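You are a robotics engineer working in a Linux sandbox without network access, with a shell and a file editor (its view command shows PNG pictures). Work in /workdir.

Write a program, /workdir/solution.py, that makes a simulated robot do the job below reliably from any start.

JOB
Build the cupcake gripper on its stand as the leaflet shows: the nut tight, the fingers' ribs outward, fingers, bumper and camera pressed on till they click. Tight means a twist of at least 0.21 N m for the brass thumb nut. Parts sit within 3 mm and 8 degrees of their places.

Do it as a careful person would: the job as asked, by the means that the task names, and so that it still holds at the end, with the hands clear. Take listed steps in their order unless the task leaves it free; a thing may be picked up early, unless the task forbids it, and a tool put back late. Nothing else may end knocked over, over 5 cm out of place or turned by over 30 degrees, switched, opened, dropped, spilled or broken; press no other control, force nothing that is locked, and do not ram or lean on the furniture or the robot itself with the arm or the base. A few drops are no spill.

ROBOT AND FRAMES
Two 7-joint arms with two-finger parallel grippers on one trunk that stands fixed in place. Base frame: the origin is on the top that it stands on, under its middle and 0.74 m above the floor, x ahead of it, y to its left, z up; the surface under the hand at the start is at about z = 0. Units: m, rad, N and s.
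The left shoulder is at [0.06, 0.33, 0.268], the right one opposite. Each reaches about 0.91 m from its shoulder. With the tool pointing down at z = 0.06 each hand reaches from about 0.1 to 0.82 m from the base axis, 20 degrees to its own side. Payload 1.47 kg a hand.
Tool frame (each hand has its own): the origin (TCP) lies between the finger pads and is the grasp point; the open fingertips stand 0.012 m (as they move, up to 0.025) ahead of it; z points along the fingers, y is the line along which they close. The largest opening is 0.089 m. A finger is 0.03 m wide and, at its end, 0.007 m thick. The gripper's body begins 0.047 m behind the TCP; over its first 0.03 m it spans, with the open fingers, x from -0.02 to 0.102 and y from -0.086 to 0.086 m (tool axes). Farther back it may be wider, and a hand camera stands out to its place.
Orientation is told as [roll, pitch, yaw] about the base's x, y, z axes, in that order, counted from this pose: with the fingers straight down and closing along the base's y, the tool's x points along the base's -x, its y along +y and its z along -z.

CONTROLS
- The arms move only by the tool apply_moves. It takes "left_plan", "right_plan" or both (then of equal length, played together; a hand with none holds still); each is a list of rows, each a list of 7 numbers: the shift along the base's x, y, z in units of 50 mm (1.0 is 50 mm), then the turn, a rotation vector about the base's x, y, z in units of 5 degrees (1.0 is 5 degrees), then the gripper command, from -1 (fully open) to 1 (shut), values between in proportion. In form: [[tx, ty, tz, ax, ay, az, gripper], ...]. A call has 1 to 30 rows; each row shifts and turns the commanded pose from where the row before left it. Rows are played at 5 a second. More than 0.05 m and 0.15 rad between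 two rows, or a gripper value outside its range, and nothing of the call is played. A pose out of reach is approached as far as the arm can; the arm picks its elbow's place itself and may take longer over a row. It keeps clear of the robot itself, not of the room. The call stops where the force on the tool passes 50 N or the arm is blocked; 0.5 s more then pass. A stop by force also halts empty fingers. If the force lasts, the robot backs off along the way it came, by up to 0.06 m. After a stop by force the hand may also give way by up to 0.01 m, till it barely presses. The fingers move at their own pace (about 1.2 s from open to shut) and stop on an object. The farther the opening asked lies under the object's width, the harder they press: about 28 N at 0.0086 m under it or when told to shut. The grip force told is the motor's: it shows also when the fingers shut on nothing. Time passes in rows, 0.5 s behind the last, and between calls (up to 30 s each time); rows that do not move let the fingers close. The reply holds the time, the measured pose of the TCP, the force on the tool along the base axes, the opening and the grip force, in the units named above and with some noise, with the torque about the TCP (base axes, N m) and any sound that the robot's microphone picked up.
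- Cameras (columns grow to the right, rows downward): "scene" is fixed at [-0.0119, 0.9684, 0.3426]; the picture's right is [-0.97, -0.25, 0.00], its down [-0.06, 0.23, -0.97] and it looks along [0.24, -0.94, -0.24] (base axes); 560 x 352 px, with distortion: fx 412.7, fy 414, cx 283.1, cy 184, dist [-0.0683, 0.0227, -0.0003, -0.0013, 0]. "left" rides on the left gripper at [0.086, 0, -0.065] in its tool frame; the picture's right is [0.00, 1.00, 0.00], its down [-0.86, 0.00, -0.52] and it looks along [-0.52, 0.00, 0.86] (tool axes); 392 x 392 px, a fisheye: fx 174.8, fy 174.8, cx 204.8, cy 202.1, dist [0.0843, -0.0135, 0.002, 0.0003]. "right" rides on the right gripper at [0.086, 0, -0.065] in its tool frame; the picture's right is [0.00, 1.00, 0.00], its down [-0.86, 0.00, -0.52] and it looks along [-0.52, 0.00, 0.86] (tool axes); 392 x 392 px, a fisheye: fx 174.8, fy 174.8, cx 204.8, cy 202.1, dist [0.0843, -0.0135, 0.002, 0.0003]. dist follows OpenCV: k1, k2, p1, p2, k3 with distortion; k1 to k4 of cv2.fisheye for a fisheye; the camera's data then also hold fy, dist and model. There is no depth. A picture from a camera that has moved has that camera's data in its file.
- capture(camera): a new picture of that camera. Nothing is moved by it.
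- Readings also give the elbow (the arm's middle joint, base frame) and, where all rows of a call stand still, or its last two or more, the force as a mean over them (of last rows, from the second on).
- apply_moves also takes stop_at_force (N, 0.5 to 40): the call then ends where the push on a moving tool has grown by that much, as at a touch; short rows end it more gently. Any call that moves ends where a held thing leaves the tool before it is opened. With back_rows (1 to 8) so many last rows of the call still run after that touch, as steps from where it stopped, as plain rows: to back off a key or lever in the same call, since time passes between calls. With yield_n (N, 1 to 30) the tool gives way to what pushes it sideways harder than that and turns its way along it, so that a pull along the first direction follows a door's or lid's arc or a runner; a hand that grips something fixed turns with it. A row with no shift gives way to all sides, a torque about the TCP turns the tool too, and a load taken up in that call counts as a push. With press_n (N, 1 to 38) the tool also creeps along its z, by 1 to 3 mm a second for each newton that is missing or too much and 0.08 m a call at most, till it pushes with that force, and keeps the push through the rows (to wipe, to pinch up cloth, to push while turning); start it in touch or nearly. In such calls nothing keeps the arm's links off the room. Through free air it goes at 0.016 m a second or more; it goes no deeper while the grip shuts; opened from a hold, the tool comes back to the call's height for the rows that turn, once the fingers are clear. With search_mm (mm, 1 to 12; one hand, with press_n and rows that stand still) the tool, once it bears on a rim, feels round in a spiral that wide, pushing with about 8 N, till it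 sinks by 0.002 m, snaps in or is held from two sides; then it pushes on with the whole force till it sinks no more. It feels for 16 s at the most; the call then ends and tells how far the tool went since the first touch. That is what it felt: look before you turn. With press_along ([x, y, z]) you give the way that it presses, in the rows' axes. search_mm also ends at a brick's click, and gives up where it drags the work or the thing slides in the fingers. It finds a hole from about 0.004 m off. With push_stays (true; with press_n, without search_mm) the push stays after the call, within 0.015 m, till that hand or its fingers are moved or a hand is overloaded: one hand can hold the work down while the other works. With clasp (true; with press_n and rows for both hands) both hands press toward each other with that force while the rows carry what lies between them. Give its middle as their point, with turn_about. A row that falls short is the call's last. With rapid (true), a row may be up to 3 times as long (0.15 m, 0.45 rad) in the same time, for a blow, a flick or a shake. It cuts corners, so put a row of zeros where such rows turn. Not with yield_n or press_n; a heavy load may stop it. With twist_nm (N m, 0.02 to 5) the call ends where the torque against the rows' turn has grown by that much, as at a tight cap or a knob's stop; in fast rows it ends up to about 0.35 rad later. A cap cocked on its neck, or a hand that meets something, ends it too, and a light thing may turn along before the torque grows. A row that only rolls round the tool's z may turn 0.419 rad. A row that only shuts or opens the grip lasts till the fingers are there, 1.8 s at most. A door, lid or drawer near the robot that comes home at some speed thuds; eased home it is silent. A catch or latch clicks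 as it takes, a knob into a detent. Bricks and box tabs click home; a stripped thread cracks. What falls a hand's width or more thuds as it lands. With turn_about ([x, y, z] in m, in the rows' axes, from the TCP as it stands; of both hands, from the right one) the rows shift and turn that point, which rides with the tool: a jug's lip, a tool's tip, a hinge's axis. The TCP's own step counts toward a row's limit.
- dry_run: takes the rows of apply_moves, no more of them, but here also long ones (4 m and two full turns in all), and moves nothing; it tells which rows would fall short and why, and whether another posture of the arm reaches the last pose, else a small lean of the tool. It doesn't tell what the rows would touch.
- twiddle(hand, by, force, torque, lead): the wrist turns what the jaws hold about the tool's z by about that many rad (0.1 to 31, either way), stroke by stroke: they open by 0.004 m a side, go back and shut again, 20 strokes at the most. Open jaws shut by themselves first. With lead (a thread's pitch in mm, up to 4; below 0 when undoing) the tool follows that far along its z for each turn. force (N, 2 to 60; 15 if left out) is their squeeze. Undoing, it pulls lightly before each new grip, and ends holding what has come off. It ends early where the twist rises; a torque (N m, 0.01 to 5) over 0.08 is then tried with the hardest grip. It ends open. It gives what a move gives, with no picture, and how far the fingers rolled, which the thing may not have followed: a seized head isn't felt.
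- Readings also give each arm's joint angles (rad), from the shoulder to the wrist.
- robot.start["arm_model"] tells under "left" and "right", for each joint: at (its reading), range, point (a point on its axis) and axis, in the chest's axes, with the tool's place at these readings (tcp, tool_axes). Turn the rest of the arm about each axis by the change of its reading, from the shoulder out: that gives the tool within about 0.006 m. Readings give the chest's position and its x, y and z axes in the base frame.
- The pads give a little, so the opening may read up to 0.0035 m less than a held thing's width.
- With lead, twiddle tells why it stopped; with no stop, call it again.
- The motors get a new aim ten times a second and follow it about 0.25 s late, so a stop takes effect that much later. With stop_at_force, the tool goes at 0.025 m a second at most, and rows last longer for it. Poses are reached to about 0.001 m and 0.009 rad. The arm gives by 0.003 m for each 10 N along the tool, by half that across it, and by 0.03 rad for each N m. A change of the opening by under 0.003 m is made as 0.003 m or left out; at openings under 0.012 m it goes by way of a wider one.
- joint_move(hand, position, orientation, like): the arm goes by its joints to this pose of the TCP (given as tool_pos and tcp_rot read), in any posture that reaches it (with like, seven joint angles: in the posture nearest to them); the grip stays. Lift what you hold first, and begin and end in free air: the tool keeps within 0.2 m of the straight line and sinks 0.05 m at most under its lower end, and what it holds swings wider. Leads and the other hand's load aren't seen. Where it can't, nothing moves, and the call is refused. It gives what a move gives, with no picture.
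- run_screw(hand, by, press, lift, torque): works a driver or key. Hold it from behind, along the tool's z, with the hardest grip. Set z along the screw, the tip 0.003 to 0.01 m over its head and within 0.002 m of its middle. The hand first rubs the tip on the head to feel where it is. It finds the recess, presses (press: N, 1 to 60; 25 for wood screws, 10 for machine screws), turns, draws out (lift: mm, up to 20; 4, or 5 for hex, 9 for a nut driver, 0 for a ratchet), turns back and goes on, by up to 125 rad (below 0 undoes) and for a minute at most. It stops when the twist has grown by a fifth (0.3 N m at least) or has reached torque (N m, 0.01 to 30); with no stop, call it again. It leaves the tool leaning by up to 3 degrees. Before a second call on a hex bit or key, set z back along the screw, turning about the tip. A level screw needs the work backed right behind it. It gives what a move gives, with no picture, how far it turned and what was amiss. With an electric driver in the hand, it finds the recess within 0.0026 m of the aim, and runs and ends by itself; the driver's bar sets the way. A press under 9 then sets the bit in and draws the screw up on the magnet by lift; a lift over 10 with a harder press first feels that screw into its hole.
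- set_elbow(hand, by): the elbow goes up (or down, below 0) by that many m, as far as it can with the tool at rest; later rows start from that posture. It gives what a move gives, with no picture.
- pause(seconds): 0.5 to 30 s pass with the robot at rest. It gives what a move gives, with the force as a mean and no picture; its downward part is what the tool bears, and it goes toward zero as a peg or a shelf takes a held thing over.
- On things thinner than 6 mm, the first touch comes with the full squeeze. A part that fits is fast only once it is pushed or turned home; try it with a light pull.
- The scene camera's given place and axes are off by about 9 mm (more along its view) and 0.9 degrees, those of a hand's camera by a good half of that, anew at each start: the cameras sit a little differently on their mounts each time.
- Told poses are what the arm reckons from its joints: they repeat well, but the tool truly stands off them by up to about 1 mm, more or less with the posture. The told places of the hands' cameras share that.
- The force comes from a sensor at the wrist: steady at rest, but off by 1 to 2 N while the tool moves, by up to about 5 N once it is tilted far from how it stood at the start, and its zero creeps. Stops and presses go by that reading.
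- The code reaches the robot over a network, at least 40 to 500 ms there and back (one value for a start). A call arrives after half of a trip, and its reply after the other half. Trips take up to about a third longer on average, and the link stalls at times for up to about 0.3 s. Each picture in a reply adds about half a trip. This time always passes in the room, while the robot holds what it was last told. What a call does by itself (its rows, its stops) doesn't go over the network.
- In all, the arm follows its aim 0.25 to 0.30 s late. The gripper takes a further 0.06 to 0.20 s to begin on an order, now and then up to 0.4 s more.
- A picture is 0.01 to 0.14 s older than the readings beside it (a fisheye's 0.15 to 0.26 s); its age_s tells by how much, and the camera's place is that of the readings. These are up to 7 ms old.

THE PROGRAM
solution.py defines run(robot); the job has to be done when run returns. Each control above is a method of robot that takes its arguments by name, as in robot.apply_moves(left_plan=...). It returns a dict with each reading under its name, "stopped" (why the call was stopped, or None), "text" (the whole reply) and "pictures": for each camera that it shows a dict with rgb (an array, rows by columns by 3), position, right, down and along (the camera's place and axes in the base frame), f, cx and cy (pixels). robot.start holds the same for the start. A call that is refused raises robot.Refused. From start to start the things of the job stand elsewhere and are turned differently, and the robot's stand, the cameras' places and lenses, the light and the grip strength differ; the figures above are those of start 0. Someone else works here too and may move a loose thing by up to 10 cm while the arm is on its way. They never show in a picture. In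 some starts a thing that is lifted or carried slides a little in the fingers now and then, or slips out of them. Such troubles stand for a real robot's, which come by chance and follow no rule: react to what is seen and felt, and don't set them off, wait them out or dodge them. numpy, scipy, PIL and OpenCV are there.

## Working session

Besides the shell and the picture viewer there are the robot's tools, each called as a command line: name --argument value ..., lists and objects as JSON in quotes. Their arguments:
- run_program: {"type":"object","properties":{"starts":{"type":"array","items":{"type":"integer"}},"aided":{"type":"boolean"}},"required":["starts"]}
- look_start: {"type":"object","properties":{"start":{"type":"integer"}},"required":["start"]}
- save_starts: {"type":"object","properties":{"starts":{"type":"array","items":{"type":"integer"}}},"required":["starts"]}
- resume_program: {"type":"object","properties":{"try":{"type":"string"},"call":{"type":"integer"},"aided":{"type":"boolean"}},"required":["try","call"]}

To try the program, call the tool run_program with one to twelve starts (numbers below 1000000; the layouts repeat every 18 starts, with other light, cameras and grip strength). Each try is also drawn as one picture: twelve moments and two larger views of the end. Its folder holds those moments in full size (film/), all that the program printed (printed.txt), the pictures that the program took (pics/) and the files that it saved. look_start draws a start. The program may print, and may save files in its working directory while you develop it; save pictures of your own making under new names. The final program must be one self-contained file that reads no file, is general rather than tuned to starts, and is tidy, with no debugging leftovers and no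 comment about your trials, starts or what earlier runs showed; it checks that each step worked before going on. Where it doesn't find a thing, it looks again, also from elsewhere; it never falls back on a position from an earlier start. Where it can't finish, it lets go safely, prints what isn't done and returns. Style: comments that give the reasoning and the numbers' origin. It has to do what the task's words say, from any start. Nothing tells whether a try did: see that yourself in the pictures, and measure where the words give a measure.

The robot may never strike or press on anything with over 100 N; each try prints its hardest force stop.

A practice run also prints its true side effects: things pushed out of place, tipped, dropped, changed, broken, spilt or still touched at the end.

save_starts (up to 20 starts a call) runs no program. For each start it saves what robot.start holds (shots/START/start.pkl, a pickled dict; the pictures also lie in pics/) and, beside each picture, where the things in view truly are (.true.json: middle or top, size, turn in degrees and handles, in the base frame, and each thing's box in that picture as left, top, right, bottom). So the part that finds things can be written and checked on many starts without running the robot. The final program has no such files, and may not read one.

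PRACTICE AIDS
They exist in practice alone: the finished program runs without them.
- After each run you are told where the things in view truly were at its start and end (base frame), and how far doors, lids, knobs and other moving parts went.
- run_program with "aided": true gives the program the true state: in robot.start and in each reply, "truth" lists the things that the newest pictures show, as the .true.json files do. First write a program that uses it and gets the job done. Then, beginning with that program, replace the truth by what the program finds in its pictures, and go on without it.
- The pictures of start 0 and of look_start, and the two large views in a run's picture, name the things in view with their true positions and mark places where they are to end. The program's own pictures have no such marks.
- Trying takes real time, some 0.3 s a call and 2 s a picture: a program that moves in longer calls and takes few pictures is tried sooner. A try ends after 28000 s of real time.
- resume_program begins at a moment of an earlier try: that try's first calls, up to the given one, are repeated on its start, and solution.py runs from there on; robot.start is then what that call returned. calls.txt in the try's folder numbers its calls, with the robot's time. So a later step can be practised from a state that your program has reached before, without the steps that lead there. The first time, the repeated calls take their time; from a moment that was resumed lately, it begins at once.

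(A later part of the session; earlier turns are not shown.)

View /workdir/runs/037_start112/film.png

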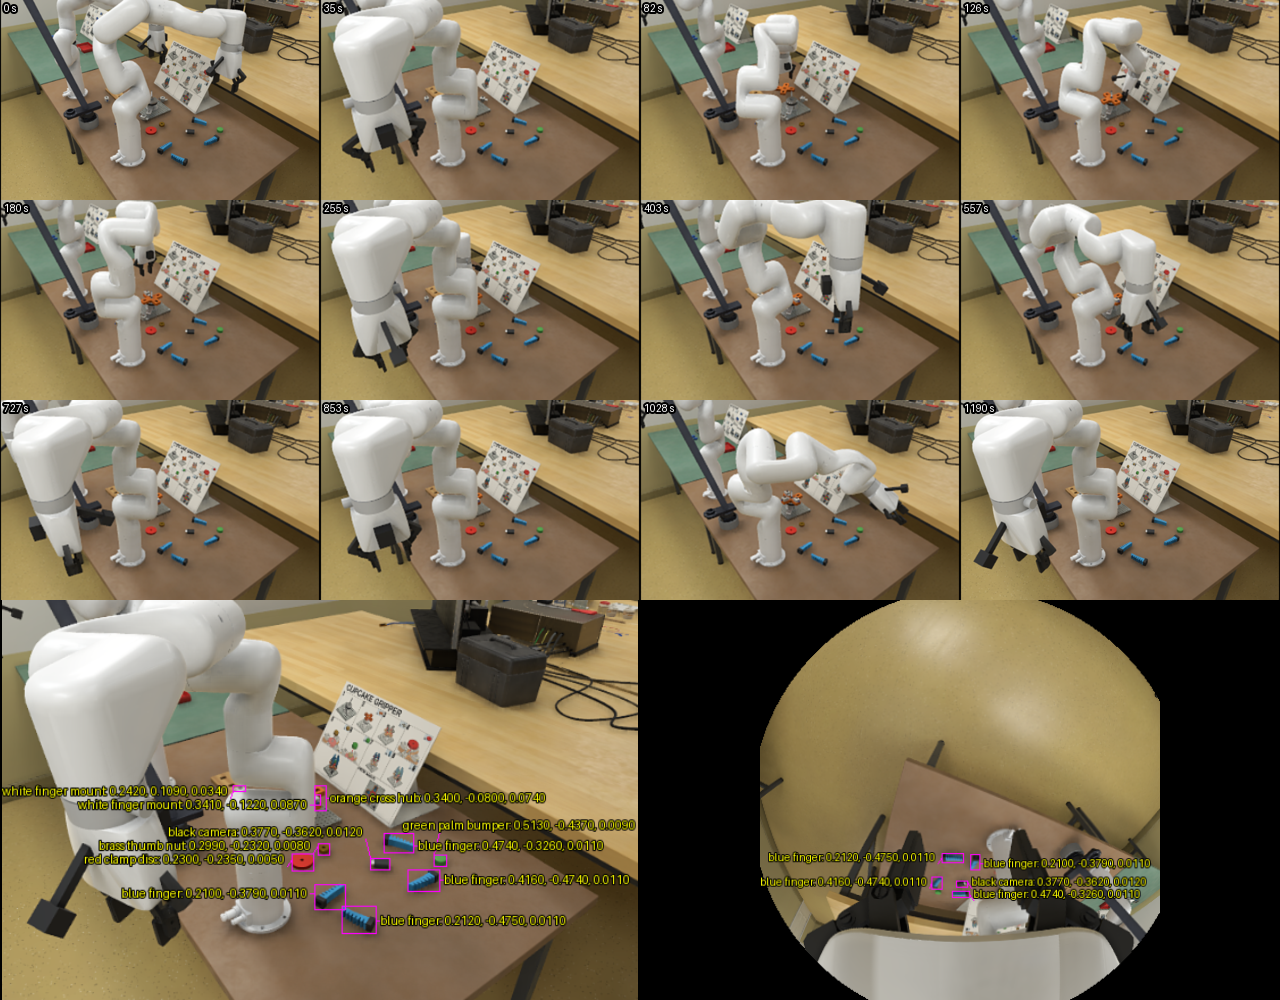

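```bash
cd /workdir; cat src/80_job.py
```

```text
# --------------------------------------------------------------------------
# The job
# --------------------------------------------------------------------------

TOUCH = 5           # N; the wrist's reading wanders by 1 to 2 N while the tool moves
TIGHT = 0.30        # N m; 0.21 is asked, and the wrist's reading has some hundredths of noise
NUT_SEAT = 96 * MM  # the disc's top
PITCH = 1.25        # mm, of the M8 stud


class Job:
    def __init__(self, robot):
        self.robot, self.body, self.scene = robot, Body(robot), Scene()
        self.held = None        # (hand, part, pinch, grip)
        self.failed = []        # (hand, tool pose) that turned out not to work
        self.viewed = []        # (hand, tool pose) of the looks of one search
        # An idle arm waits high up, turned so far to its own side that its shoulder's housing is out of the way.
        self.rest = {hand: np.array([arm.azimuth(arm.shoulder + turn(side * 135 * DEG * EZ) @ EX), *IDLE_POSTURE, 0.0])
                     for (hand, arm), side in zip(self.body.arms.items(), (1, -1))}
        self.parked = {hand: self.body.balls(other, self.rest[other]) for hand, other in zip(HANDS, HANDS[::-1])}
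        self.active = None      # the hand that is at work
        self.last_visit = None  # by which the latest part was put on
        self.tight = False

    # ---- getting about

    def room(self, hand):
        body, other = self.body, HANDS[1 - HANDS.index(hand)]
        load = None
        if self.held and self.held[0] == hand:
            load = carried(inverse(self.held[3]), self.held[1].kind.skin)
        return Room(body.arms[hand], self.scene.things(), body.width(hand), load, body.balls(other, body.joints(other)))

    def travel(self, hand, posture):
        if abs(self.body.joints(hand) - posture).max() < 0.01:
            return
        room, way = self.room(hand), [self.body.joints(hand)]
        onward = room.route(way[-1], posture)
        if onward is None:
            way = room.way_out(way[-1])
            onward = room.route(way[-1], posture)
        if onward is None:
            raise Retry(f'the {hand} arm has no free way')
        for stop in [*way[1:], *onward[1:]]:
            stopped = self.body.swing(hand, stop)
            if stopped:
                raise Retry(f'the {hand} arm stopped on its way: {stopped}')

    def park(self, hand):
        if abs(self.body.joints(hand) - self.rest[hand])[:6].max() > 0.1:
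            self.travel(hand, np.r_[self.rest[hand][:6], np.clip(self.body.joints(hand)[6], -2.5, 2.5)])

    def bring(self, hand, posture):
        """One arm works at a time; the other makes way first."""
        self.park(HANDS[1 - HANDS.index(hand)])
        self.active = hand
        try:
            self.travel(hand, posture)
        except Retry:
            self.failed.append((hand, self.body.arms[hand].chain(posture)[0][0]))
            raise

    # ---- looking

    def view(self, hand):
        view = self.body.view(hand)
        if self.held:
            view.own.append(Thing(self.held[1].shape, self.body.tool(self.held[0]) @ inverse(self.held[3])))
        return view

    def look(self, hand):
        view = self.view(hand)
        self.scene.find_board(view)
        self.scene.update(view, self.held and self.held[1].kind)
        return view

    def lookout(self, hand, target, distance, yaw, lean=0.0):
        """A posture in which a hand's camera has a free sight of a target, and its cost; or None."""
        arm = self.body.arms[hand]
        outward = unit((target - arm.shoulder) * (1, 1, 0))
        rot = turn(lean * np.cross(outward, EZ)) @ turn(yaw * EZ) @ FINGERS_DOWN
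        # The fingers begin 38 degrees to one side of the tool's axis, the lens ends 30 to the other.
        eye = target + distance * rot @ unit((0.15, 0, -1))
        tool = frame(rot, eye - rot @ CAMERA_AT)
        room = Room(arm, self.scene.things(), OPEN, None, self.parked[hand])
        line = np.linspace(target + 0.06 * unit(eye - target), eye, 25)
        tall = [t for t in room.things if t is not self.scene.stand and t.shape.radius > 0.12]
        if has_failed(self.failed + self.viewed, hand, tool) or room.hand_gaps(tool[None])[0] < 0.03 \
                or gaps(line[None], 0, tall, table=False)[0] < 0.015:
            return None
        q = arm.postures(tool)[:6]
        q = q[room.body_gaps(q) > 0.02] if len(q) else q
        if not len(q):
            return None
        way = np.linalg.norm((q[0] - self.body.joints(hand)) * (1, 1, 1, 1, 0.5, 0.5, 0.2))
        return q[0], arm.strain(q[0]) + 0.5 * way + (hand != self.active)

    def look_at(self, target, distance):
        """Looks at a place from the handiest side that it hasn't lately been looked at from."""
        for lean in np.array([0, 25, -25, 45]) * DEG:
            options = [(*found, hand) for hand in HANDS for yaw in np.arange(0, 360, 45) * DEG
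                       for found in [self.lookout(hand, target, distance, yaw, lean)] if found]
            for posture, _, hand in sorted(options, key=lambda option: option[1])[:3]:
                try:
                    self.bring(hand, posture)
                except Retry:
                    continue
                self.body.set_jaws(hand, max(self.body.asked[hand], 0.06))
                self.viewed.append((hand, self.body.tool(hand)))
                return self.look(hand)
        return None

    def find_stand(self):
        """Finds the stand and the leaflet, and calibrates both hand cameras on the stand's plate."""
        body, scene = self.body, self.scene
        views = [body.view(hand, self.robot.start['pictures'][hand]) for hand in HANDS]
        for centre in self.plate_places(views):
            scene.stand = Thing(Shape(rod(110, (0, 125), 'metal')), flat(*centre[:2], 0))
            scene.leaflet = find_leaflet(views, scene.stand)
            results = []
            for hand in HANDS:
                results.append(self.calibrate_hand(hand, centre, views))
                if results[-1] is None:
                    break
            else:
                break
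        else:
            raise GiveUp('the stand was not found')
        places = [plate[:3, 3] for _, plate, _ in results]
        for hand, (correction, _, _), place in zip(HANDS, results, places):
            body.correction[hand], body.bias[hand] = correction, place - np.mean(places, axis=0)
        views = [body.corrected(view) for view in views]
        scene.stand = Thing(STAND, shifted(bracket_side(*results[0][1:]), -body.bias[HANDS[0]]))
        scene.leaflet = find_leaflet(views, scene.stand) or scene.leaflet
        for view in views:
            scene.find_board(view)
        for view in sorted(views, key=lambda v: v.eye[2]):
            scene.update(view)

    def plate_places(self, views):
        """Likely places of the plate, the best first; when they run out, the table is viewed anew from high up."""
        tried = []
        for target in (None, (0.35, 0), (0.35, 0.3), (0.35, -0.3), (0.6, 0)):
            if target is not None:
                self.scene.stand = None
                options = [(found[0], hand) for hand in HANDS for yaw in np.arange(0, 360, 90) * DEG
                           for found in [self.lookout(hand, np.array([*target, 0]), 0.48, yaw)] if found]
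                for posture, hand in options[:1]:
                    self.bring(hand, posture)
                    views.append(self.view(hand))
            for _, place in sorted((g for view in views for g in plate_guesses(view)), key=lambda g: -g[0]):
                if all(np.linalg.norm(place - other) > 0.06 for other in tried):
                    tried.append(place)
                    yield place

    def calibrate_hand(self, hand, centre, views):
        """Views the plate from all round till the camera's error is known."""
        own = []
        for offset, distance in ((0, 0.24), (30, 0.27), (15, 0.31)):
            # The plate lies to the picture's left and right in turn: in views that only
            # circle it, a roll of the camera looks just like a turn of the plate.
            aims = [(centre + (-1) ** n * 0.055 * turn(yaw * EZ) @ EY, yaw)
                    for n, yaw in enumerate(np.arange(offset, 360, 60) * DEG)]
            found = [self.lookout(hand, aim, distance, yaw) or self.lookout(hand, aim, distance, yaw, 20 * DEG)
                     for aim, yaw in aims]
            postures = sorted((f[0] for f in found if f), key=lambda q: q[6])
            for posture in postures[::1 if self.body.joints(hand)[6] < 0 else -1]:
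                try:
                    self.bring(hand, posture)
                except Retry:
                    continue
                own.append(self.view(hand))
                views.append(own[-1])
                self.scene.leaflet = self.scene.leaflet or find_leaflet(views, self.scene.stand)
            result = calibrate(own, centre)
            if result or not any(hole_grid(hole_spots(view, centre)) for view in own):
                return result
        return None

    def search(self, enough, near, distances=(0.4, 0.28)):
        """Looks over the parts of the table that haven't been seen, near a place first, till
        `enough` holds; then once more over all of it from lower down."""
        scene = self.scene
        from_shoulder = np.min([np.linalg.norm((CELLS - arm.shoulder)[..., :2], axis=-1) for arm in self.body.arms.values()], axis=0)
        worth = np.exp(-np.linalg.norm((CELLS - near)[..., :2], axis=-1) / 0.3) * (from_shoulder < 0.9) * scene.in_range(CELLS)
        for distance in distances:
            if distance != distances[0]:        # what is sought may have been taken for something else from afar
                scene.parts = [p for p in scene.parts if p.fitted or p.seen_from < CLOSE]
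            for _ in range(25):
                if enough():
                    return True
                # Parts lie on the table, so only cells within 0.2 m of some that are known to be of it count.
                wanted = ~scene.seen & (scene.clearance() > 0.015) & ndimage.binary_dilation(scene.bare, iterations=10)
                if not (wanted * worth).any():
                    break
                target = CELLS[np.unravel_index((wanted * blurred(wanted * worth, 4)).argmax(), wanted.shape)]
                self.look_at(target, distance)
                scene.seen |= np.linalg.norm(CELLS - target, axis=-1) < 0.07
            scene.seen[:] = False
        return enough()

    # ---- taking and leaving

    def seats(self, step):
        """The frames in which the step's part may end."""
        name, stand = step.kind.name, self.scene.stand.pose
        hub = next((p.pose for p in self.scene.of_kind(KINDS['hub'], fitted=True)), stand @ flat(0, 0, 45 * DEG))
        quarters = [flat(*hub[:2, 3], yaw_of(hub) + k * 90 * DEG, step.seat) for k in range(4)]
        if name == 'hub':
            return quarters
        if name in ('mount', 'finger'):     # their x axes point outward: tongues in, ribs out
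            taken = [p.pose[:3, 3] for p in self.scene.of_kind(step.kind, fitted=True)]
            slots = [q @ flat(SLOT_RADIUS, 0, 0) for q in quarters]
            return [s for s in slots if all(np.linalg.norm(s[:3, 3] - t) > 0.02 for t in taken)]
        return [stand @ flat(PEG_RADIUS * (name == 'camera'), 0, k * 30 * DEG, step.seat) for k in range(12)]

    def planner(self, part):
        return Planner(self.body.arms, self.parked, self.scene.things(part), self.scene.stand,
                       self.scene.free_spots(part), self.failed)

    def choose(self, step):
        """The next part of a step, seen from close by, and its next move."""
        scene, passed_over = self.scene, []
        self.viewed.clear()

        def candidates():
            return [p for p in scene.of_kind(step.kind, fitted=False) if p not in passed_over]
        while candidates() or (not passed_over and self.search(candidates, scene.stand.middle)):
            part = min(candidates(), key=lambda p: np.linalg.norm(p.middle - scene.stand.pose[:3, 3]) - p.handled)
            for _ in range(3):      # where no move is found, something may have been seen wrongly
                for distance in (0.2, 0.24):
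                    if part in scene.parts and part.seen_from > CLOSE:
                        self.look_at(part.middle, distance)
                move = part in scene.parts and self.planner(part).next_move(part, step, self.seats(step))
                if move:
                    return part, move
                part.seen_from = 1
                scene.forget_doubtful(part)
            if part in scene.parts:
                passed_over.append(part)
        for part in passed_over:        # such as one that has bounced to the end of the arms' reach
            move = part in scene.parts and self.planner(part).rough_move(part, step, self.seats(step))
            if move:
                return part, move
        if passed_over and self.failed:
            self.failed.clear()
            raise Retry(f'no untried grip is left for the {step.kind.name}')
        raise GiveUp(f'no {step.kind.name} was found' + (' that a hand can take' if passed_over else ''))

    def take(self, part, move):
        body, visit, hand = self.body, move.take, move.take.hand
        planned = part.pose
        self.bring(hand, visit.first)
        body.set_jaws(hand, visit.opening)
        part.seen_from = max(part.seen_from, CLOSE)     # the look just before the grip always counts
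        self.look(hand)
        if part not in self.scene.parts or part.apart(planned) > 4 * MM:
            raise Retry(f'the {part.kind.name} is not where it was')
        way_in, way_out = ([part.pose @ inverse(planned) @ pose for pose in way] for way in (visit.way_in, visit.way_out))
        if self.room(hand).hand_gaps(through(way_in, 5 * MM)).min() < 0.3 * MM:
            raise Retry(f'there is less room at the {part.kind.name} than it seemed')
        try:
            self.approach(hand, way_in)
            # The jaws centre the part between them; along the pads it stays where it is.
            offset = (inverse(part.pose @ move.grip) @ body.tool(hand))[:3, 3] * (1, 0, 1)
            body.set_jaws(hand, move.pinch.shut)
            if not self.holds(hand, move.pinch):
                self.failed.append((hand, visit.tool))
                raise Retry(f'the jaws shut to {body.width(hand) / MM:.1f} mm on the {part.kind.name}')
        except Retry:
            part.seen_from, part.handled, part.sights = 1, True, []
            part.misses += 1
            if body.width(hand) < 4 * MM or part.misses > 2:        # it may not be there at all: it has to be found anew
                self.scene.parts.remove(part)
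            body.set_jaws(hand, visit.opening)
            body.move(hand, *way_in[-2::-1])
            self.look(hand)
            raise
        self.scene.parts.remove(part)
        part.handled, part.sights = True, []
        self.held = hand, part, move.pinch, move.grip @ frame(pos=offset)
        for pose in way_out[1:]:
            body.move(hand, pose)
            self.check_held()

    def approach(self, hand, way):
        """Goes along a way, ready to stop at a touch; the last 12 mm from a settled pose, and slowly."""
        body, end = self.body, way[-1]
        short = shifted(end, 0.012 * unit(way[-2][:3, 3] - end[:3, 3]))
        stopped = any(body.move(hand, pose, stop_at_force=TOUCH) for pose in way[1:-1]) \
            or body.settle(hand, short, stop_at_force=TOUCH) or body.settle(hand, end, step=3 * MM, stop_at_force=TOUCH)
        if body.off(hand, end) > 2.5 * MM:
            self.failed.append((hand, end))
            raise Retry('the hand touched something on its way in' if stopped else 'the arm fell short')

    def holds(self, hand, pinch):
        """The pads give, so the opening reads up to 5 mm less than the part's width."""
        return not self.is_empty(hand) and pinch.reads - 6 * MM < self.body.width(hand) < pinch.width + 3 * MM

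    def is_empty(self, hand):
        """The gentlest grip, along a finger, reads 6 N; jaws that shut on nothing show force too."""
        return self.body.width(hand) < 4 * MM or self.body.squeeze(hand) < 3

    def check_held(self):
        hand, part, pinch, _ = self.held
        if not self.holds(hand, pinch):
            raise Retry(f'the {part.kind.name} is no longer held as it was')

    def check_slide(self):
        """A part may sit so far along the pads that the hand couldn't feel its way to the hole.
        The hand's camera shows that, but for a part as black as the jaws. So that a misleading
        picture can't go on for ever, each alarm has to be clearer than the last."""
        hand, part, pinch, grip = self.held
        tool = self.body.tool(hand)
        pose = tool @ inverse(grip)
        sight = Sight(self.body.view(hand), Thing(part.shape, pose).middle, part.shape.radius + 0.025,
                      part.kind.paints, self.scene.things(), level=1)
        if 'black' in part.kind.paints or sight.agreement(part.shape, pose)[1] < 0.15:
            return
        seen = refine([sight], part.shape, pose, np.r_[tool[:3, 0], 0, 0, 0][None])[0]
        slide = np.linalg.norm(seen[:3, 3] - pose[:3, 3])
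        if slide > (7 + 4 * part.slides) * MM and sight.agreement(part.shape, seen)[0] > 0.85:
            part.slides += 1
            self.held = hand, part, pinch, inverse(seen) @ tool
            raise Retry(f'the {part.kind.name} has slid by {slide / MM:.0f} mm in the jaws')

    def let_go(self, visit, pose):
        """Opens the jaws on a part that now has that pose, and backs off."""
        hand, part, _, _ = self.held
        self.body.set_jaws(hand, visit.opening)
        self.held, part.pose = None, pose
        self.scene.parts.append(part)
        self.body.move(hand, shifted(self.body.tool(hand), visit.way_out[-1][:3, 3] - visit.tool[:3, 3]))

    def set_down(self, visit, goal):
        """Puts the held part on the table, if a look shows the place still free."""
        body, (hand, part, _, grip) = self.body, self.held
        tool = goal @ grip
        self.bring(hand, visit.first)
        self.look(hand)
        room = self.room(hand)
        if self.is_empty(hand):
            raise Retry(f'the {part.kind.name} has slipped out')
        if gaps(carried(through(visit.way_in), room.points), room.radii, room.things, table=False).min() < 0:
            raise Retry(f'the place for the {part.kind.name} is taken')
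        if not body.move(hand, shifted(tool, 8 * MM * EZ), stop_at_force=TOUCH):
            body.move(hand, shifted(tool, -3 * MM * EZ), step=1.5 * MM, stop_at_force=3)
        self.let_go(visit, shifted(goal, (body.tool(hand) - tool)[:3, 3] * (1, 1, 0)))
        part.seen_from = 0.2
        self.look(hand)

    # ---- fitting

    def put_on(self, step, move):
        """Brings the held part into its place, and sees that it stays there."""
        body, (hand, part, _, grip) = self.body, self.held
        tool, seat = move.goal @ grip, shifted(move.goal, (step.seat - step.depth) * EZ)
        self.bring(hand, move.leave.first)
        try:
            self.check_held()
            body.settle(hand, shifted(tool, (step.rim - step.depth + 8 * MM) * EZ), stop_at_force=TOUCH)
            self.check_slide()
            self.push_home(step, tool)
            if part.kind.name == 'mount':
                self.centre_hub(hand)
            self.let_go(move.leave, seat)
        except Retry:
            body.move(hand, shifted(body.tool(hand), (move.leave.way_in[0] - body.tool(hand))[2, 3] * EZ))
            if step.clicks or not self.is_empty(hand):
                raise
            # A loose fit that leaves the jaws right over its place may well have slid into it.
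            body.set_jaws(hand, move.leave.opening)
            if not self.scene.shows_seated(part.kind, seat, body.view(hand)):
                raise
            self.held, part.pose = None, seat
            self.scene.parts.append(part)
        part.fitted, self.last_visit = True, move.leave
        self.inspect(part, self.look(hand))

    def push_home(self, step, tool):
        """Lowers the held part till it bears. A light push gets it past a chamfer; if that won't
        do, the hand feels round for the hole. A part that clicks is then pushed ever harder."""
        body, hand = self.body, self.held[0]
        feels = [dict(press_n=8), dict(press_n=step.press, search_mm=3), dict(press_n=step.press, search_mm=5)]
        pushes = [dict(press_n=step.press + more) for more in (0, 5, 10)] if step.clicks else []
        body.clicked = False
        body.move(hand, shifted(tool, -MM * EZ), step=2.5 * MM, stop_at_force=4)
        while True:
            if step.clicks and body.clicked:
                return
            down = self.height_left(tool) < 5 * MM      # every rim is 8 mm or more above the depth
            if down and not step.clicks:
                return
            left = pushes if down else feels or pushes
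            if not left:
                break
            body.play(hand, np.zeros((6, 6)), press_along=[0, 0, -1], **left.pop(0))
        if step.clicks:     # no click was heard; if it holds against a light pull, it is home all the same
            home = down and body.move(hand, shifted(body.tool(hand), 4 * MM * EZ), step=MM, stop_at_force=TOUCH)
        else:               # these rims are 13 mm up or more: below that, the part just hangs low in the jaws
            home = self.height_left(tool) < 10 * MM
        if not home:
            raise Retry(f'the {step.kind.name} did not go home')

    def height_left(self, tool):
        """How far the hand still is above the pose that puts its part home."""
        self.check_held()
        off = (self.body.tool(self.held[0]) - tool)[:3, 3]
        if np.linalg.norm(off[:2]) > 8 * MM or off[2] < -6 * MM:
            raise Retry(f'the {self.held[1].kind.name} slid off its place')
        return off[2]

    def centre_hub(self, hand):
        """Feeling for a slot may drag the hub to the end of its play, which is 2.5 mm at the
        mounts. The hand leads it back to the middle by the mount that it still holds."""
        axis, tool = self.scene.stand.pose, self.body.tool(hand)
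        x, y, _ = (inverse(axis) @ tool)[:3, 3]
        play, askew = wrap(np.array([np.arctan2(y, x), yaw_of(inverse(axis) @ tool)]) - 45 * DEG, 90 * DEG)
        if abs(play) > 1.2 * DEG:
            place = (axis @ flat(0, 0, -play) @ inverse(axis) @ tool)[:3, 3]
            self.body.move(hand, frame(turn(-askew * EZ) @ tool[:3, :3], place), step=MM, stop_at_force=TOUCH)

    def inspect(self, part, view):
        """Checks by eye that a fitted part is in its place; if in doubt, from two more sides."""
        for others_left in (2, 1, 0):
            if view is None or self.scene.shows_fitted(part, view):
                return
            view = self.look_at(part.middle, 0.2) if others_left else None
        self.scene.parts.remove(part)
        self.find_lost(part.middle)
        raise Retry(f'the {part.kind.name} did not stay in its place')

    def tighten(self):
        """Runs the nut down with the hand that put it on, and then tries its twist."""
        body, visit, hand = self.body, self.last_visit, self.last_visit.hand
        nut = self.scene.of_kind(KINDS['nut'], fitted=True)[0]
        if body.off(hand, visit.way_out[-1]) > 0.02:
            self.bring(hand, visit.last)
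        for _ in range(4):
            # The fingertips end 4 mm above the nut's underside, clear of the disc.
            grip = frame(turn(yaw_of(frame(body.tool(hand)[:3, :3] @ FINGERS_DOWN)) * EZ) @ FINGERS_DOWN,
                         nut.pose[:3, 3] + (4 * MM + tip_ahead(0.029)) * EZ)
            body.set_jaws(hand, 0.044)
            self.approach(hand, [shifted(grip, 0.05 * EZ), grip])
            for _ in range(4):      # the nut is put on 7 mm above its seat: six turns
                if body.call('twiddle', hand=hand, by=12, force=15, torque=TIGHT, lead=PITCH):
                    break
                nut.pose[2, 3] = max(NUT_SEAT, nut.pose[2, 3] - 12 / (2 * np.pi) * PITCH * MM)
            # On a corner of the nut the pads roll off; the next round then takes it by its flats.
            body.set_jaws(hand, 0)
            resists = body.play(hand, [np.r_[0, 0, 0, -1.5 * DEG * EZ]] * 10, twist_nm=TIGHT - 0.04)
            body.set_jaws(hand, 0.044)
            body.move(hand, shifted(body.tool(hand), 0.07 * EZ))
            if resists and nut.pose[2, 3] < NUT_SEAT + 3 * MM:        # else it has jammed on its way
                self.inspect(nut, self.look(hand))
                self.tight = True
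                return
        raise GiveUp('the nut did not get tight')

    # ---- mishaps

    def find_lost(self, place):
        """Looks for a part that fell, till it is found: it would be in the way otherwise."""
        self.scene.seen[:] = False
        self.viewed.clear()
        self.look_at(place * (1, 1, 0), 0.3)
        self.search(lambda: not self.scene.missing(), place)

    def recover(self):
        """After a mishap: puts down what is still held, or finds what has slipped out."""
        if not self.held:
            return
        body, (hand, part, pinch, grip) = self.body, self.held
        rest = part.kind.rest_of(body.tool(hand) @ inverse(grip))
        places = self.planner(part).places(hand, part.kind, pinch, grip, rest, body.joints(hand))
        for _ in range(12):
            if self.is_empty(hand):
                place, self.held = body.tool(hand)[:3, 3], None
                body.move(hand, shifted(body.tool(hand), 0.06 * EZ), stop_at_force=TOUCH)
                body.set_jaws(hand, 0.06)
                return self.find_lost(place)
            try:
                return self.set_down(*next(places))
            except Retry:
                continue
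            except StopIteration:
                break
        self.lower_load()
        self.find_lost(body.tool(hand)[:3, 3])

    def lower_load(self):
        """Lowers the held part where it is till it bears, and lets go."""
        body, hand = self.body, self.held[0]
        start, self.held = body.tool(hand), None
        body.move(hand, shifted(start, -start[2, 3] * EZ), stop_at_force=3)
        body.set_jaws(hand, min(OPEN, body.width(hand) + 0.02))
        body.move(hand, start)

    def fit(self, step):
        """Gets one part of a step into its place."""
        troubles = 0
        for _ in range(30):
            move = None
            try:
                part, move = self.choose(step)
                self.take(part, move)
                if move.final:
                    return self.put_on(step, move)
                self.set_down(move.leave, move.goal)
            except Retry as trouble:
                print(f'Trying again: {trouble}.')
                troubles += 1
                if move and troubles > 2:       # by now the grip itself may be what brings it about
                    self.failed.append((move.take.hand, move.take.tool))
                self.recover()
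        raise GiveUp(f'the {step.kind.name} would not go into its place')

    def survey(self):
        self.find_stand()
        self.search(lambda: not self.scene.missing(), self.scene.stand.middle, [0.4])

    def assemble(self):
        """Takes the leaflet's steps in their order, as far as they aren't done."""
        for step in STEPS:
            while not self.scene.all_fitted(step.kind):
                self.fit(step)
            if step.kind.name == 'nut' and not self.tight:
                self.tighten()

    def look_over(self):
        """A last look at the parts that stand out, in case later work has knocked one off."""
        self.viewed.clear()
        parts = [part for name in ('bumper', 'finger') for part in self.scene.of_kind(KINDS[name], fitted=True)]
        view = self.look_at(parts[0].middle, 0.22)
        for part in parts:
            self.inspect(part, view)

    def build(self):
        self.survey()
        for _ in range(4):
            try:
                self.assemble()
                return self.look_over()
            except Retry as trouble:
                print(f'Trying again: {trouble}.')
        raise GiveUp('the gripper would not stay together')

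    def clear_hands(self):
        """Lets go of whatever is still held, and takes both arms away."""
        if self.held:
            self.lower_load()
        for hand in HANDS:
            try:
                self.park(hand)
            except Retry as trouble:
                print(f'The hand stays where it is: {trouble}.')

    def left_to_do(self):
        counts = {step.kind.name: step.kind.count - len(self.scene.of_kind(step.kind, fitted=True)) for step in STEPS}
        return [f'fit {count} x {name}' for name, count in counts.items() if count] + ['tighten the nut'] * (not self.tight)


def run(robot):
    job = Job(robot)
    try:
        job.build()
        print('The gripper is built.')
    except (GiveUp, Retry, robot.Refused) as trouble:
        print(f'Not finished, since {trouble}. Left to do: {", ".join(job.left_to_do()) or "check the whole"}.')
    finally:
        job.clear_hands()
```

```bash
cd /workdir; cat src/45_scene.py src/40_finders.py
```

```text
# --------------------------------------------------------------------------
# What is known of the table
# --------------------------------------------------------------------------

CELL = 0.02
CELLS = np.stack(np.meshgrid(np.arange(-0.24, 1.0, CELL), np.arange(-0.8, 0.81, CELL), [0.0], indexing='ij'), -1)[:, :, 0]
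SIGHT_RANGE = 0.6       # from farther off the nut is under 8 pixels wide
WORKPLACE = 0.62        # radius about the stand; beyond it are other tables, with other jobs' parts
SURE = 0.95             # an outline that matches less well may be the wrong way round
CLOSE = 0.27            # from nearer than this a part's place is good to 1 or 2 mm


class Scene:
    """The fixed things and the parts, kept up to date with every picture."""

    def __init__(self):
        self.stand = self.leaflet = self.board = None
        self.board_matches, self.board_votes = [], 0
        self.parts = []
        self.seen = np.zeros(CELLS.shape[:2], bool)     # searched for parts
        self.bare = np.zeros(CELLS.shape[:2], bool)     # seen to be table top

    def things(self, *without):
        fixed = [self.stand, self.board] + ([self.leaflet, Thing(BENCH, self.leaflet.pose)] if self.leaflet else [])
        return ROBOT_BODY + [t for t in fixed + self.parts if t and t not in without]

    def of_kind(self, kind, fitted=None):
        return [p for p in self.parts if p.kind is kind and fitted in (None, p.fitted)]

    def all_fitted(self, kind):
        return len(self.of_kind(kind, fitted=True)) == kind.count

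    def missing(self):
        return [kind for kind in KINDS.values() if len(self.of_kind(kind)) < kind.count]

    def in_range(self, points):
        return np.linalg.norm((points - self.stand.middle)[..., :2], axis=-1) < WORKPLACE

    def update(self, view, in_hand=None):
        """A held part that has turned in the jaws looks like one more on the table, so its kind isn't sought."""
        for part in [p for p in self.parts if not p.fitted]:
            if self.all_fitted(part.kind) or not self.follow(part, view):
                self.parts.remove(part)
        self.discover(view, [kind for kind in KINDS.values() if kind is not in_hand and not self.all_fitted(kind)])

    def find_board(self, view):
        """One match may be chance, or a slot off where the board is partly hidden. So the place
        counts that most views agree on, two at the least; five settle it."""
        if self.board_votes < 5:
            score, pose = board_match(view, self.things(self.board))
            if score > 0.55 and self.in_range(pose[:3, 3]):
                self.board_matches.append((score, pose))
                self.board_votes, _, pose = max(
                    ((sum(np.linalg.norm((other - pose)[:3, 3]) < 0.015 for _, other in self.board_matches), score, pose)
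                     for score, pose in self.board_matches), key=lambda match: match[:2])
                self.board = Thing(BOARD, pose) if self.board_votes > 1 else None

    def forget_doubtful(self, part):
        """A shadow, or a finger's black foot, is now and then taken for a part. Those next to a
        part that overlap it or are one too many are forgotten; a near look finds real ones again."""
        for other in [p for p in self.parts if p is not part and not p.fitted]:
            gap = other.distance(carried(part.pose, part.kind.skin)).min()
            if gap < -2 * MM or (gap < 0.08 and len(self.of_kind(other.kind)) > other.kind.count):
                self.parts.remove(other)

    def sight(self, view, kind, spot, without=None, level=0.0):
        return Sight(view, spot, kind.shape.radius + 0.03, kind.paints, self.things(without), level)

    def follow(self, part, view):
        """Corrects a part's pose by a view; False if that shows it isn't there."""
        kind, distance = part.kind, np.linalg.norm(part.middle - view.eye)
        if distance > SIGHT_RANGE or (part.middle - view.eye) @ view.pose[:3, 2] < 0.3 * distance:
            return True
        sight = self.sight(view, kind, part.middle, part)
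        match, visible = sight.agreement(kind.shape, part.pose)
        # A glint on something black can pass for a white part in shade, but not twice from near by.
        exposed = sight.agreement(kind.shape, part.pose, strict=True)[1]
        if distance < CLOSE and not part.sights and visible < 0.5 * exposed > 0.25:
            return False
        distance /= min(1, visible + 0.3)       # a view of half of it is worth less
        if visible < 0.4 or distance > max(part.seen_from, 0.2):
            return visible * (0.45 - match) < 0.15      # the more of it shows, the better it has to match
        pose = refine([sight], kind.shape, part.pose, freedoms_of(kind, part.pose))[0]
        refined = sight.agreement(kind.shape, pose, strict=True)[0]
        if match < 0.6 or (refined > 0.88 and part.apart(pose) > 4 * MM):       # it has been moved
            part.sights = []
        # One picture can mislead: from afar, end-on, in shade or with a glint. So which way round
        # the part lies is decided anew, together with the best near picture so far.
        sights = [sight] + part.sights
        if refined < SURE or distance < 0.8 * part.seen_from:
            rests = {kind.rest_of(part.pose), *([] if part.handled else kind.usual)}
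            pose = self.recognise(sights, kind, part.middle, sorted(rests))
        if pose is None:        # what was only made out from afar has to stand up to a near look
            return visible * (0.6 - match) < 0.15 and not distance < CLOSE < part.seen_from
        part.pose, part.seen_from = kind.twin(pose, part.pose), distance
        if distance < CLOSE:
            part.sights = [max(sights, key=lambda s: s.agreement(kind.shape, pose)[0])]
        return True

    def follow_hub(self, view):
        """The hub has about 2 degrees of play on the stand, and all that is on it turns along."""
        riders, axis = [p for p in self.parts if p.fitted and p.kind.name != 'camera'], self.stand.pose
        whole = Shape(*[Piece(carried(inverse(axis) @ p.pose, piece.corners) / MM, piece.paint)
                        for p in riders for piece in p.shape.pieces])
        sight = Sight(view, riders[0].middle, 0.095, ['orange'], self.things(*riders), riders[0].pose[2, 3])
        pose = refine([sight], whole, axis)[0]
        play = yaw_of(inverse(axis) @ pose)
        if sight.agreement(whole, pose)[0] > 0.55 and abs(play) < 6 * DEG:
            for rider in riders:
                rider.pose = axis @ flat(0, 0, play) @ inverse(axis) @ rider.pose

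    def shows_fitted(self, part, view):
        """False if a view shows that a fitted part isn't in its place."""
        self.follow_hub(view)
        sight = self.sight(view, part.kind, part.middle, part, level=part.pose[2, 3] + 0.012)
        match, visible = sight.agreement(part.shape, part.pose)
        return match > 0.5 or visible < 0.2

    def shows_seated(self, kind, seat, view):
        """Whether a view plainly shows a part in a seat, and not on the rim 13 mm above it."""
        sight = self.sight(view, kind, Thing(kind.shape, seat).middle, level=seat[2, 3] + 0.012)
        (match, visible), (on_rim, _) = (sight.agreement(kind.shape, shifted(seat, z * EZ)) for z in (0, 13 * MM))
        return visible > 0.3 and match > max(0.7, on_rim)

    def recognise(self, sights, kind, spot, rests):
        """The pose of a part near a spot, or None; the first picture is the newest.
        Rests other than those given must fit clearly better."""
        pose, cost = identify(sights, kind, spot, rests)
        others = [r for r in range(len(kind.rests)) if r not in rests]
        near = np.linalg.norm(spot - sights[0].patch.view.eye) < CLOSE
        match = sights[0].agreement(kind.shape, pose, strict=True)[0]
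        if others and match > 0.45 and (near or match < 0.7):
            other, other_cost = identify(sights, kind, spot, others)
            pose = other if other_cost < 0.7 * cost else pose
        match, visible = sights[0].agreement(kind.shape, pose, strict=True)
        return pose if match > 0.7 and visible > 0.45 else None

    def discover(self, view, kinds):
        """Looks for new parts: about as much paint as one or a few would show, with table around it."""
        patch, free = map_of(view, 12 * MM, view.eye[2] / 200, self.things())
        points = patch.points(*np.indices(free.shape)[::-1])
        free &= (np.linalg.norm(points - view.eye, axis=-1) < SIGHT_RANGE) & self.in_range(points)
        table, blue = (patch.evidence(paint) > 0.5 for paint in ('table', 'blue'))
        self.note_cells(patch, free, table)
        for kind in kinds:
            labels, _ = ndimage.label(ndimage.binary_opening(free & (patch.evidence(kind.paints[0]) > 0.5)))
            for index in np.nonzero(np.bincount(labels.ravel())[1:] * patch.step ** 2 > 0.15 * kind.shape.radius ** 2)[0]:
                blob = labels == index + 1
                away = cv2.distanceTransform((~blob).astype(np.uint8), cv2.DIST_L2, 3) * patch.step
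                around = free & (away > 6 * MM) & (away < 25 * MM)
                if blob.sum() * patch.step ** 2 > 10 * kind.shape.radius ** 2 or table[around].sum() < 0.5 * around.sum() + 5:
                    continue
                if kind.name == 'camera' and (free & blue)[away < 6 * MM].sum() > 0.1 * blob.sum():     # a finger's foot
                    continue
                spot = patch.points(*np.argwhere(blob & free).mean(0)[::-1]) if (blob & free).any() else None
                pose = None if spot is None else self.recognise([self.sight(view, kind, spot)], kind, spot, kind.usual)
                if pose is not None and gaps(carried(pose[None], kind.skin), 0, self.things(), table=False)[0] > -8 * MM:
                    self.parts.append(Part(kind, pose, max(np.linalg.norm(spot - view.eye), 0.2)))
                    free &= ~patch.cover(self.parts[-1:], 4 * MM)

    def note_cells(self, patch, free, table):
        cols, rows = np.round(patch.spots(CELLS.reshape(-1, 3) + 12 * MM * EZ)).astype(int).T
        inside = (np.minimum(cols, rows) >= 0) & (np.maximum(cols, rows) < patch.size)
        whole = cv2.distanceTransform(free.astype(np.uint8), cv2.DIST_L2, 3) * patch.step > CELL / 2
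        for cells, mask in ((self.seen, whole), (self.bare, free & table)):
            cells.ravel()[inside] |= mask[rows[inside], cols[inside]]

    def clearance(self, *without):
        """How far each cell is from the nearest thing, up to 0.13 m."""
        points = CELLS.reshape(-1, 1, 3) + 8 * MM * EZ
        return gaps(points, 0, self.things(*without), 0.13, table=False).reshape(CELLS.shape[:2])

    def free_spots(self, part):
        """Other places to set a part down: on the table, with room around them, near the stand.
        Those within 0.2 m of a column come last, since the robot's guard may keep a hand from them."""
        room = self.clearance(part)
        on_table = ndimage.binary_erosion(ndimage.binary_fill_holes(self.bare | (room < 0.04)), iterations=3)
        cramped = sum(np.linalg.norm(CELLS - column.pose[:3, 3], axis=-1) < 0.2 for column in ROBOT_BODY[1:])
        scores = room - 0.25 * np.linalg.norm(CELLS - self.stand.pose[:3, 3], axis=-1) - 0.3 * cramped
        good = on_table & (room > part.kind.shape.radius + 0.015) & (CELLS[..., 0] > 0.15) \
            & (np.linalg.norm(CELLS, axis=-1) < 0.65) & (np.linalg.norm(CELLS - part.middle, axis=-1) > 0.05)
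        spots = []
        for cell in CELLS[good][np.argsort(-scores[good])]:
            if len(spots) < 6 and all(np.linalg.norm(cell - spot) > 0.09 for spot in spots):
                spots.append(cell)
        return spots


# --------------------------------------------------------------------------
# Finding the stand, the leaflet and the board
# --------------------------------------------------------------------------

ROBOT_BODY = [Thing(MAST, np.eye(4))] + [Thing(COLUMN, flat(0.06, y, 0)) for y in (0.33, -0.33)]


def map_of(view, height, step, known, margin=4 * MM):
    """A view as a map on a level plane, and where nothing known stands in the way on it."""
    half = 1.5 * (view.eye[2] - height)     # out to 56 degrees from straight down
    patch = Patch(view, np.array([*view.eye[:2], height]), half, int(2 * half / step), level=True)
    return patch, patch.shown & ~patch.cover(view.own + known, margin)


def plate_guesses(view):
    """Grey spots of the plate's size with the table around them, as (score, place)."""
    patch, free = map_of(view, PLATE_TOP, 4 * MM, ROBOT_BODY, 15 * MM)
    radius = np.hypot(*np.indices((81, 81)) - 40) * patch.step
    core, ring = radius < 0.07, abs(radius - 0.135) < 0.02      # the plate's corners are at 0.107
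    grey = np.where(free, patch.evidence('grey'), 0.5).astype(np.float32)
    scores = cv2.filter2D(grey, -1, core / core.sum() - ring / ring.sum(), borderType=cv2.BORDER_REPLICATE)
    peaks = np.argwhere((scores == ndimage.maximum_filter(scores, 41)) & (scores > 0.45))
    return [(scores[row, col], patch.points(col, row)) for row, col in peaks]


def hole_spots(view, centre):
    """The middles of the small dark spots around a place, on the plane of the plate's top."""
    patch = Patch(view, np.array([*centre[:2], PLATE_TOP]), 0.14, 400, level=True)
    light = blurred(patch.rgb.mean(-1), 1)
    depth = 1 - light / (cv2.morphologyEx(light, cv2.MORPH_CLOSE, np.ones((15, 15))) + 1)
    peak = ndimage.maximum_filter(depth, 15)
    labels, count = ndimage.label((depth > 0.5 * peak) & (peak > 0.15))
    usable = patch.shown & ~patch.cover(view.own, 8 * MM)
    spots = []
    for index, where in enumerate(ndimage.find_objects(labels), 1):
        blob = labels[where] == index
        # The holes are about 5 mm wide.
        if 10 < blob.sum() * (patch.step / MM) ** 2 < 50 and max(blob.shape) < 13 and usable[where].all():
            row, col = ndimage.center_of_mass(depth[where] * blob)
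            spots.append(patch.points(col + where[1].start, row + where[0].start))
    return np.array(spots).reshape(-1, 3)


def hole_grid(spots):
    """The plate's frame (x toward some corner) from the spots, or None. The camera's height
    may be 7 % off before it is calibrated, so the pitch is sought too, and given as a share."""
    if len(spots) < 40:
        return None
    places = spots[:, 0] + 1j * spots[:, 1]
    steps = (HOLE_PITCH * np.arange(0.9, 1.1, 0.01)[:, None] * np.exp(1j * np.arange(0, 90, 0.5) * DEG)).ravel()
    counted = places / steps[:, None]
    phases = np.exp(2j * np.pi * counted.real).mean(1), np.exp(2j * np.pi * counted.imag).mean(1)
    best = np.argmax(np.minimum(abs(phases[0]), abs(phases[1])))
    offset = (np.angle(phases[0][best]) + 1j * np.angle(phases[1][best])) / (2 * np.pi)
    index = np.round(counted[best] - offset)
    index = index[abs(counted[best] - offset - index) < 0.2]
    if len(index) < 40:
        return None
    # The 12 x 12 window that holds most holes must be the only one, or a rim row is unseen.
    start = np.round(index.mean()) + 0.5 + 0.5j
    middles = (start + np.arange(-4, 4)[:, None] + 1j * np.arange(-4, 4)).ravel()
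    off = index - middles[:, None]
    counts = (np.maximum(abs(off.real), abs(off.imag)) < 6).sum(1)
    if counts.max() < 40 or counts.max() - np.sort(counts)[-2] < 3:
        return None
    middle = (middles[counts.argmax()] + offset) * steps[best]
    return flat(middle.real, middle.imag, np.angle(steps[best]) + 45 * DEG), abs(steps[best]) / HOLE_PITCH


def holes_at(spots, plate, scale=1.0):
    """Which spots are holes, and those holes' true places in the stand's frame."""
    square = turn(45 * DEG * EZ)
    index = (carried(inverse(plate), spots) @ square.T)[:, :2] / (HOLE_PITCH * scale)
    nearest = np.floor(index) + 0.5
    good = (abs(index - nearest).max(1) < 0.2) & (abs(nearest).max(1) < 6) & (abs(nearest).min(1) < 5)
    return good, np.column_stack([nearest[good] * HOLE_PITCH, np.full(good.sum(), PLATE_TOP)]) @ square


def calibrate(views, centre):
    """A hand camera sits up to 15 mm and a degree off its told place. Its error and the
    plate's frame follow together from the holes as seen from several sides.
    Gives (correction, plate, holes seen by each view), or None."""
    seen, first = [], None
    for view in views:
        spots = hole_spots(view, centre)
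        grid = hole_grid(spots)
        if grid:
            first = grid[0] if first is None else first
            yaw = yaw_of(first) + wrap(yaw_of(grid[0]) - yaw_of(first), 90 * DEG)
            good, holes = holes_at(spots, flat(*grid[0][:2, 3], yaw), grid[1])
            seen.append((view, holes, view.pixels(spots[good])))
    if len(seen) < 3:
        return None

    def errors(x):
        mount, plate = frame(turn(x[3:6]), x[:3]), flat(*x[6:])
        return [view.pixels(carried(plate, holes), view.told @ mount) - pixels for view, holes, pixels in seen]

    x = np.array([0, 0, 0, 0, 0, 0, *first[:2, 3], yaw_of(first)])
    while len(seen) >= 3:
        x = least_squares(lambda x: np.concatenate(errors(x), axis=None), x, loss='soft_l1', f_scale=0.5, x_scale='jac').x
        sizes = [np.median(np.linalg.norm(e, axis=1)) for e in errors(x)]
        if max(sizes) < 1.5:        # pixels; a grid counted a row off is 10 or more out
            sides = np.array([view.told[:2, 0] for view, _, _ in seen])
            aside = np.array([(x[6:8] - view.told[:2, 3]) @ view.told[:2, 0] for view, _, _ in seen])
            if np.linalg.norm(sides.mean(0)) > 0.6 or np.ptp(aside) < 0.07:
                return None         # too much alike to tell the camera's error from the plate's place
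            return frame(turn(x[3:6]), x[:3]), flat(*x[6:]), [(view, holes) for view, holes, _ in seen]
        del seen[int(np.argmax(sizes))]
    return None


def bracket_side(plate, seen):
    """The stand's frame: of the plate's four turns, the one whose bracket hides no hole that was seen."""
    def clashes(stand):
        count = 0
        for view, holes in seen:
            holes = carried(plate, holes)
            crossings = holes + (view.eye - holes) * (BRACKET.middle[2] - PLATE_TOP) / (view.eye[2] - PLATE_TOP)
            count += (Thing(Shape(BRACKET), stand).distance(crossings) < 0).sum()
        return count
    return min((plate @ flat(0, 0, k * 90 * DEG) for k in range(4)), key=clashes)


def find_leaflet(views, stand):
    """The leaflet faces the stand, so the nearest point of the largest pale area is on its foot."""
    known, best = ROBOT_BODY + [stand], (0, None)
    for view in views:
        patch, free = map_of(view, 0, 5 * MM, known, 20 * MM)
        labels, count = ndimage.label(ndimage.binary_opening(free & (patch.evidence('white') > 0.5), iterations=4))
        for index in range(1, count + 1):
            points = patch.points(*np.nonzero(labels == index)[::-1]) - stand.pose[:3, 3]
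            away = np.linalg.norm(points, axis=1)
            area = (away < 0.4).sum() * patch.step ** 2
            if area > max(best[0], 0.015):
                best = area, points[away < away.min() + 15 * MM].mean(0)
    if best[1] is None:
        return None
    pose = flat(*(stand.pose[:2, 3] + best[1][:2]), np.arctan2(best[1][1], best[1][0]))
    sights = [Sight(view, pose[:3, 3], 0.4, ['white'], known, size=128) for view in views]
    sights = sorted(sights, key=lambda s: -s.agreement(LEAFLET, pose)[1])[:4]
    for _ in range(3):
        pose = refine(sights, LEAFLET, pose)[0]
    return Thing(LEAFLET, pose) if max(s.agreement(LEAFLET, pose)[0] for s in sights) > 0.7 else None


def board_match(view, known):
    """The best place for the board in a view, as (score, frame). It differs little from the table in
    hue, so it is matched as a pattern: a third brighter, with four dark slots 50 mm apart."""
    best = (0, None)
    patch, free = map_of(view, 15 * MM, 4 * MM, known)
    plain = free & (np.maximum(patch.evidence('orange'), patch.evidence('white')) < 0.5)
    red = np.where(plain, patch.rgb[..., 0] / view.table[0], 1).astype(np.float32)
    red = np.pad(red, 33, constant_values=1)
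    offsets = (np.indices((67, 67))[::-1] - 33).transpose(1, 2, 0) * patch.step @ patch.axes[:2, :2].T
    for yaw in np.arange(0, 180, 5) * DEG:
        along, across = abs(offsets @ turn(yaw * EZ)[:2, :2]).transpose(2, 0, 1) / MM
        slots = (abs(abs(along - 50) - 25) < 6.5) & (across < 9.5)
        pattern = blurred(1 + 0.35 * ((along < 112) & (across < 33)) - 0.9 * slots, 0.7)
        scores = cv2.matchTemplate(red, pattern, cv2.TM_CCOEFF_NORMED)
        row, col = np.unravel_index(scores.argmax(), scores.shape)
        if scores.max() > best[0]:
            best = scores.max(), flat(*patch.points(col, row)[:2], yaw)
    return best
```

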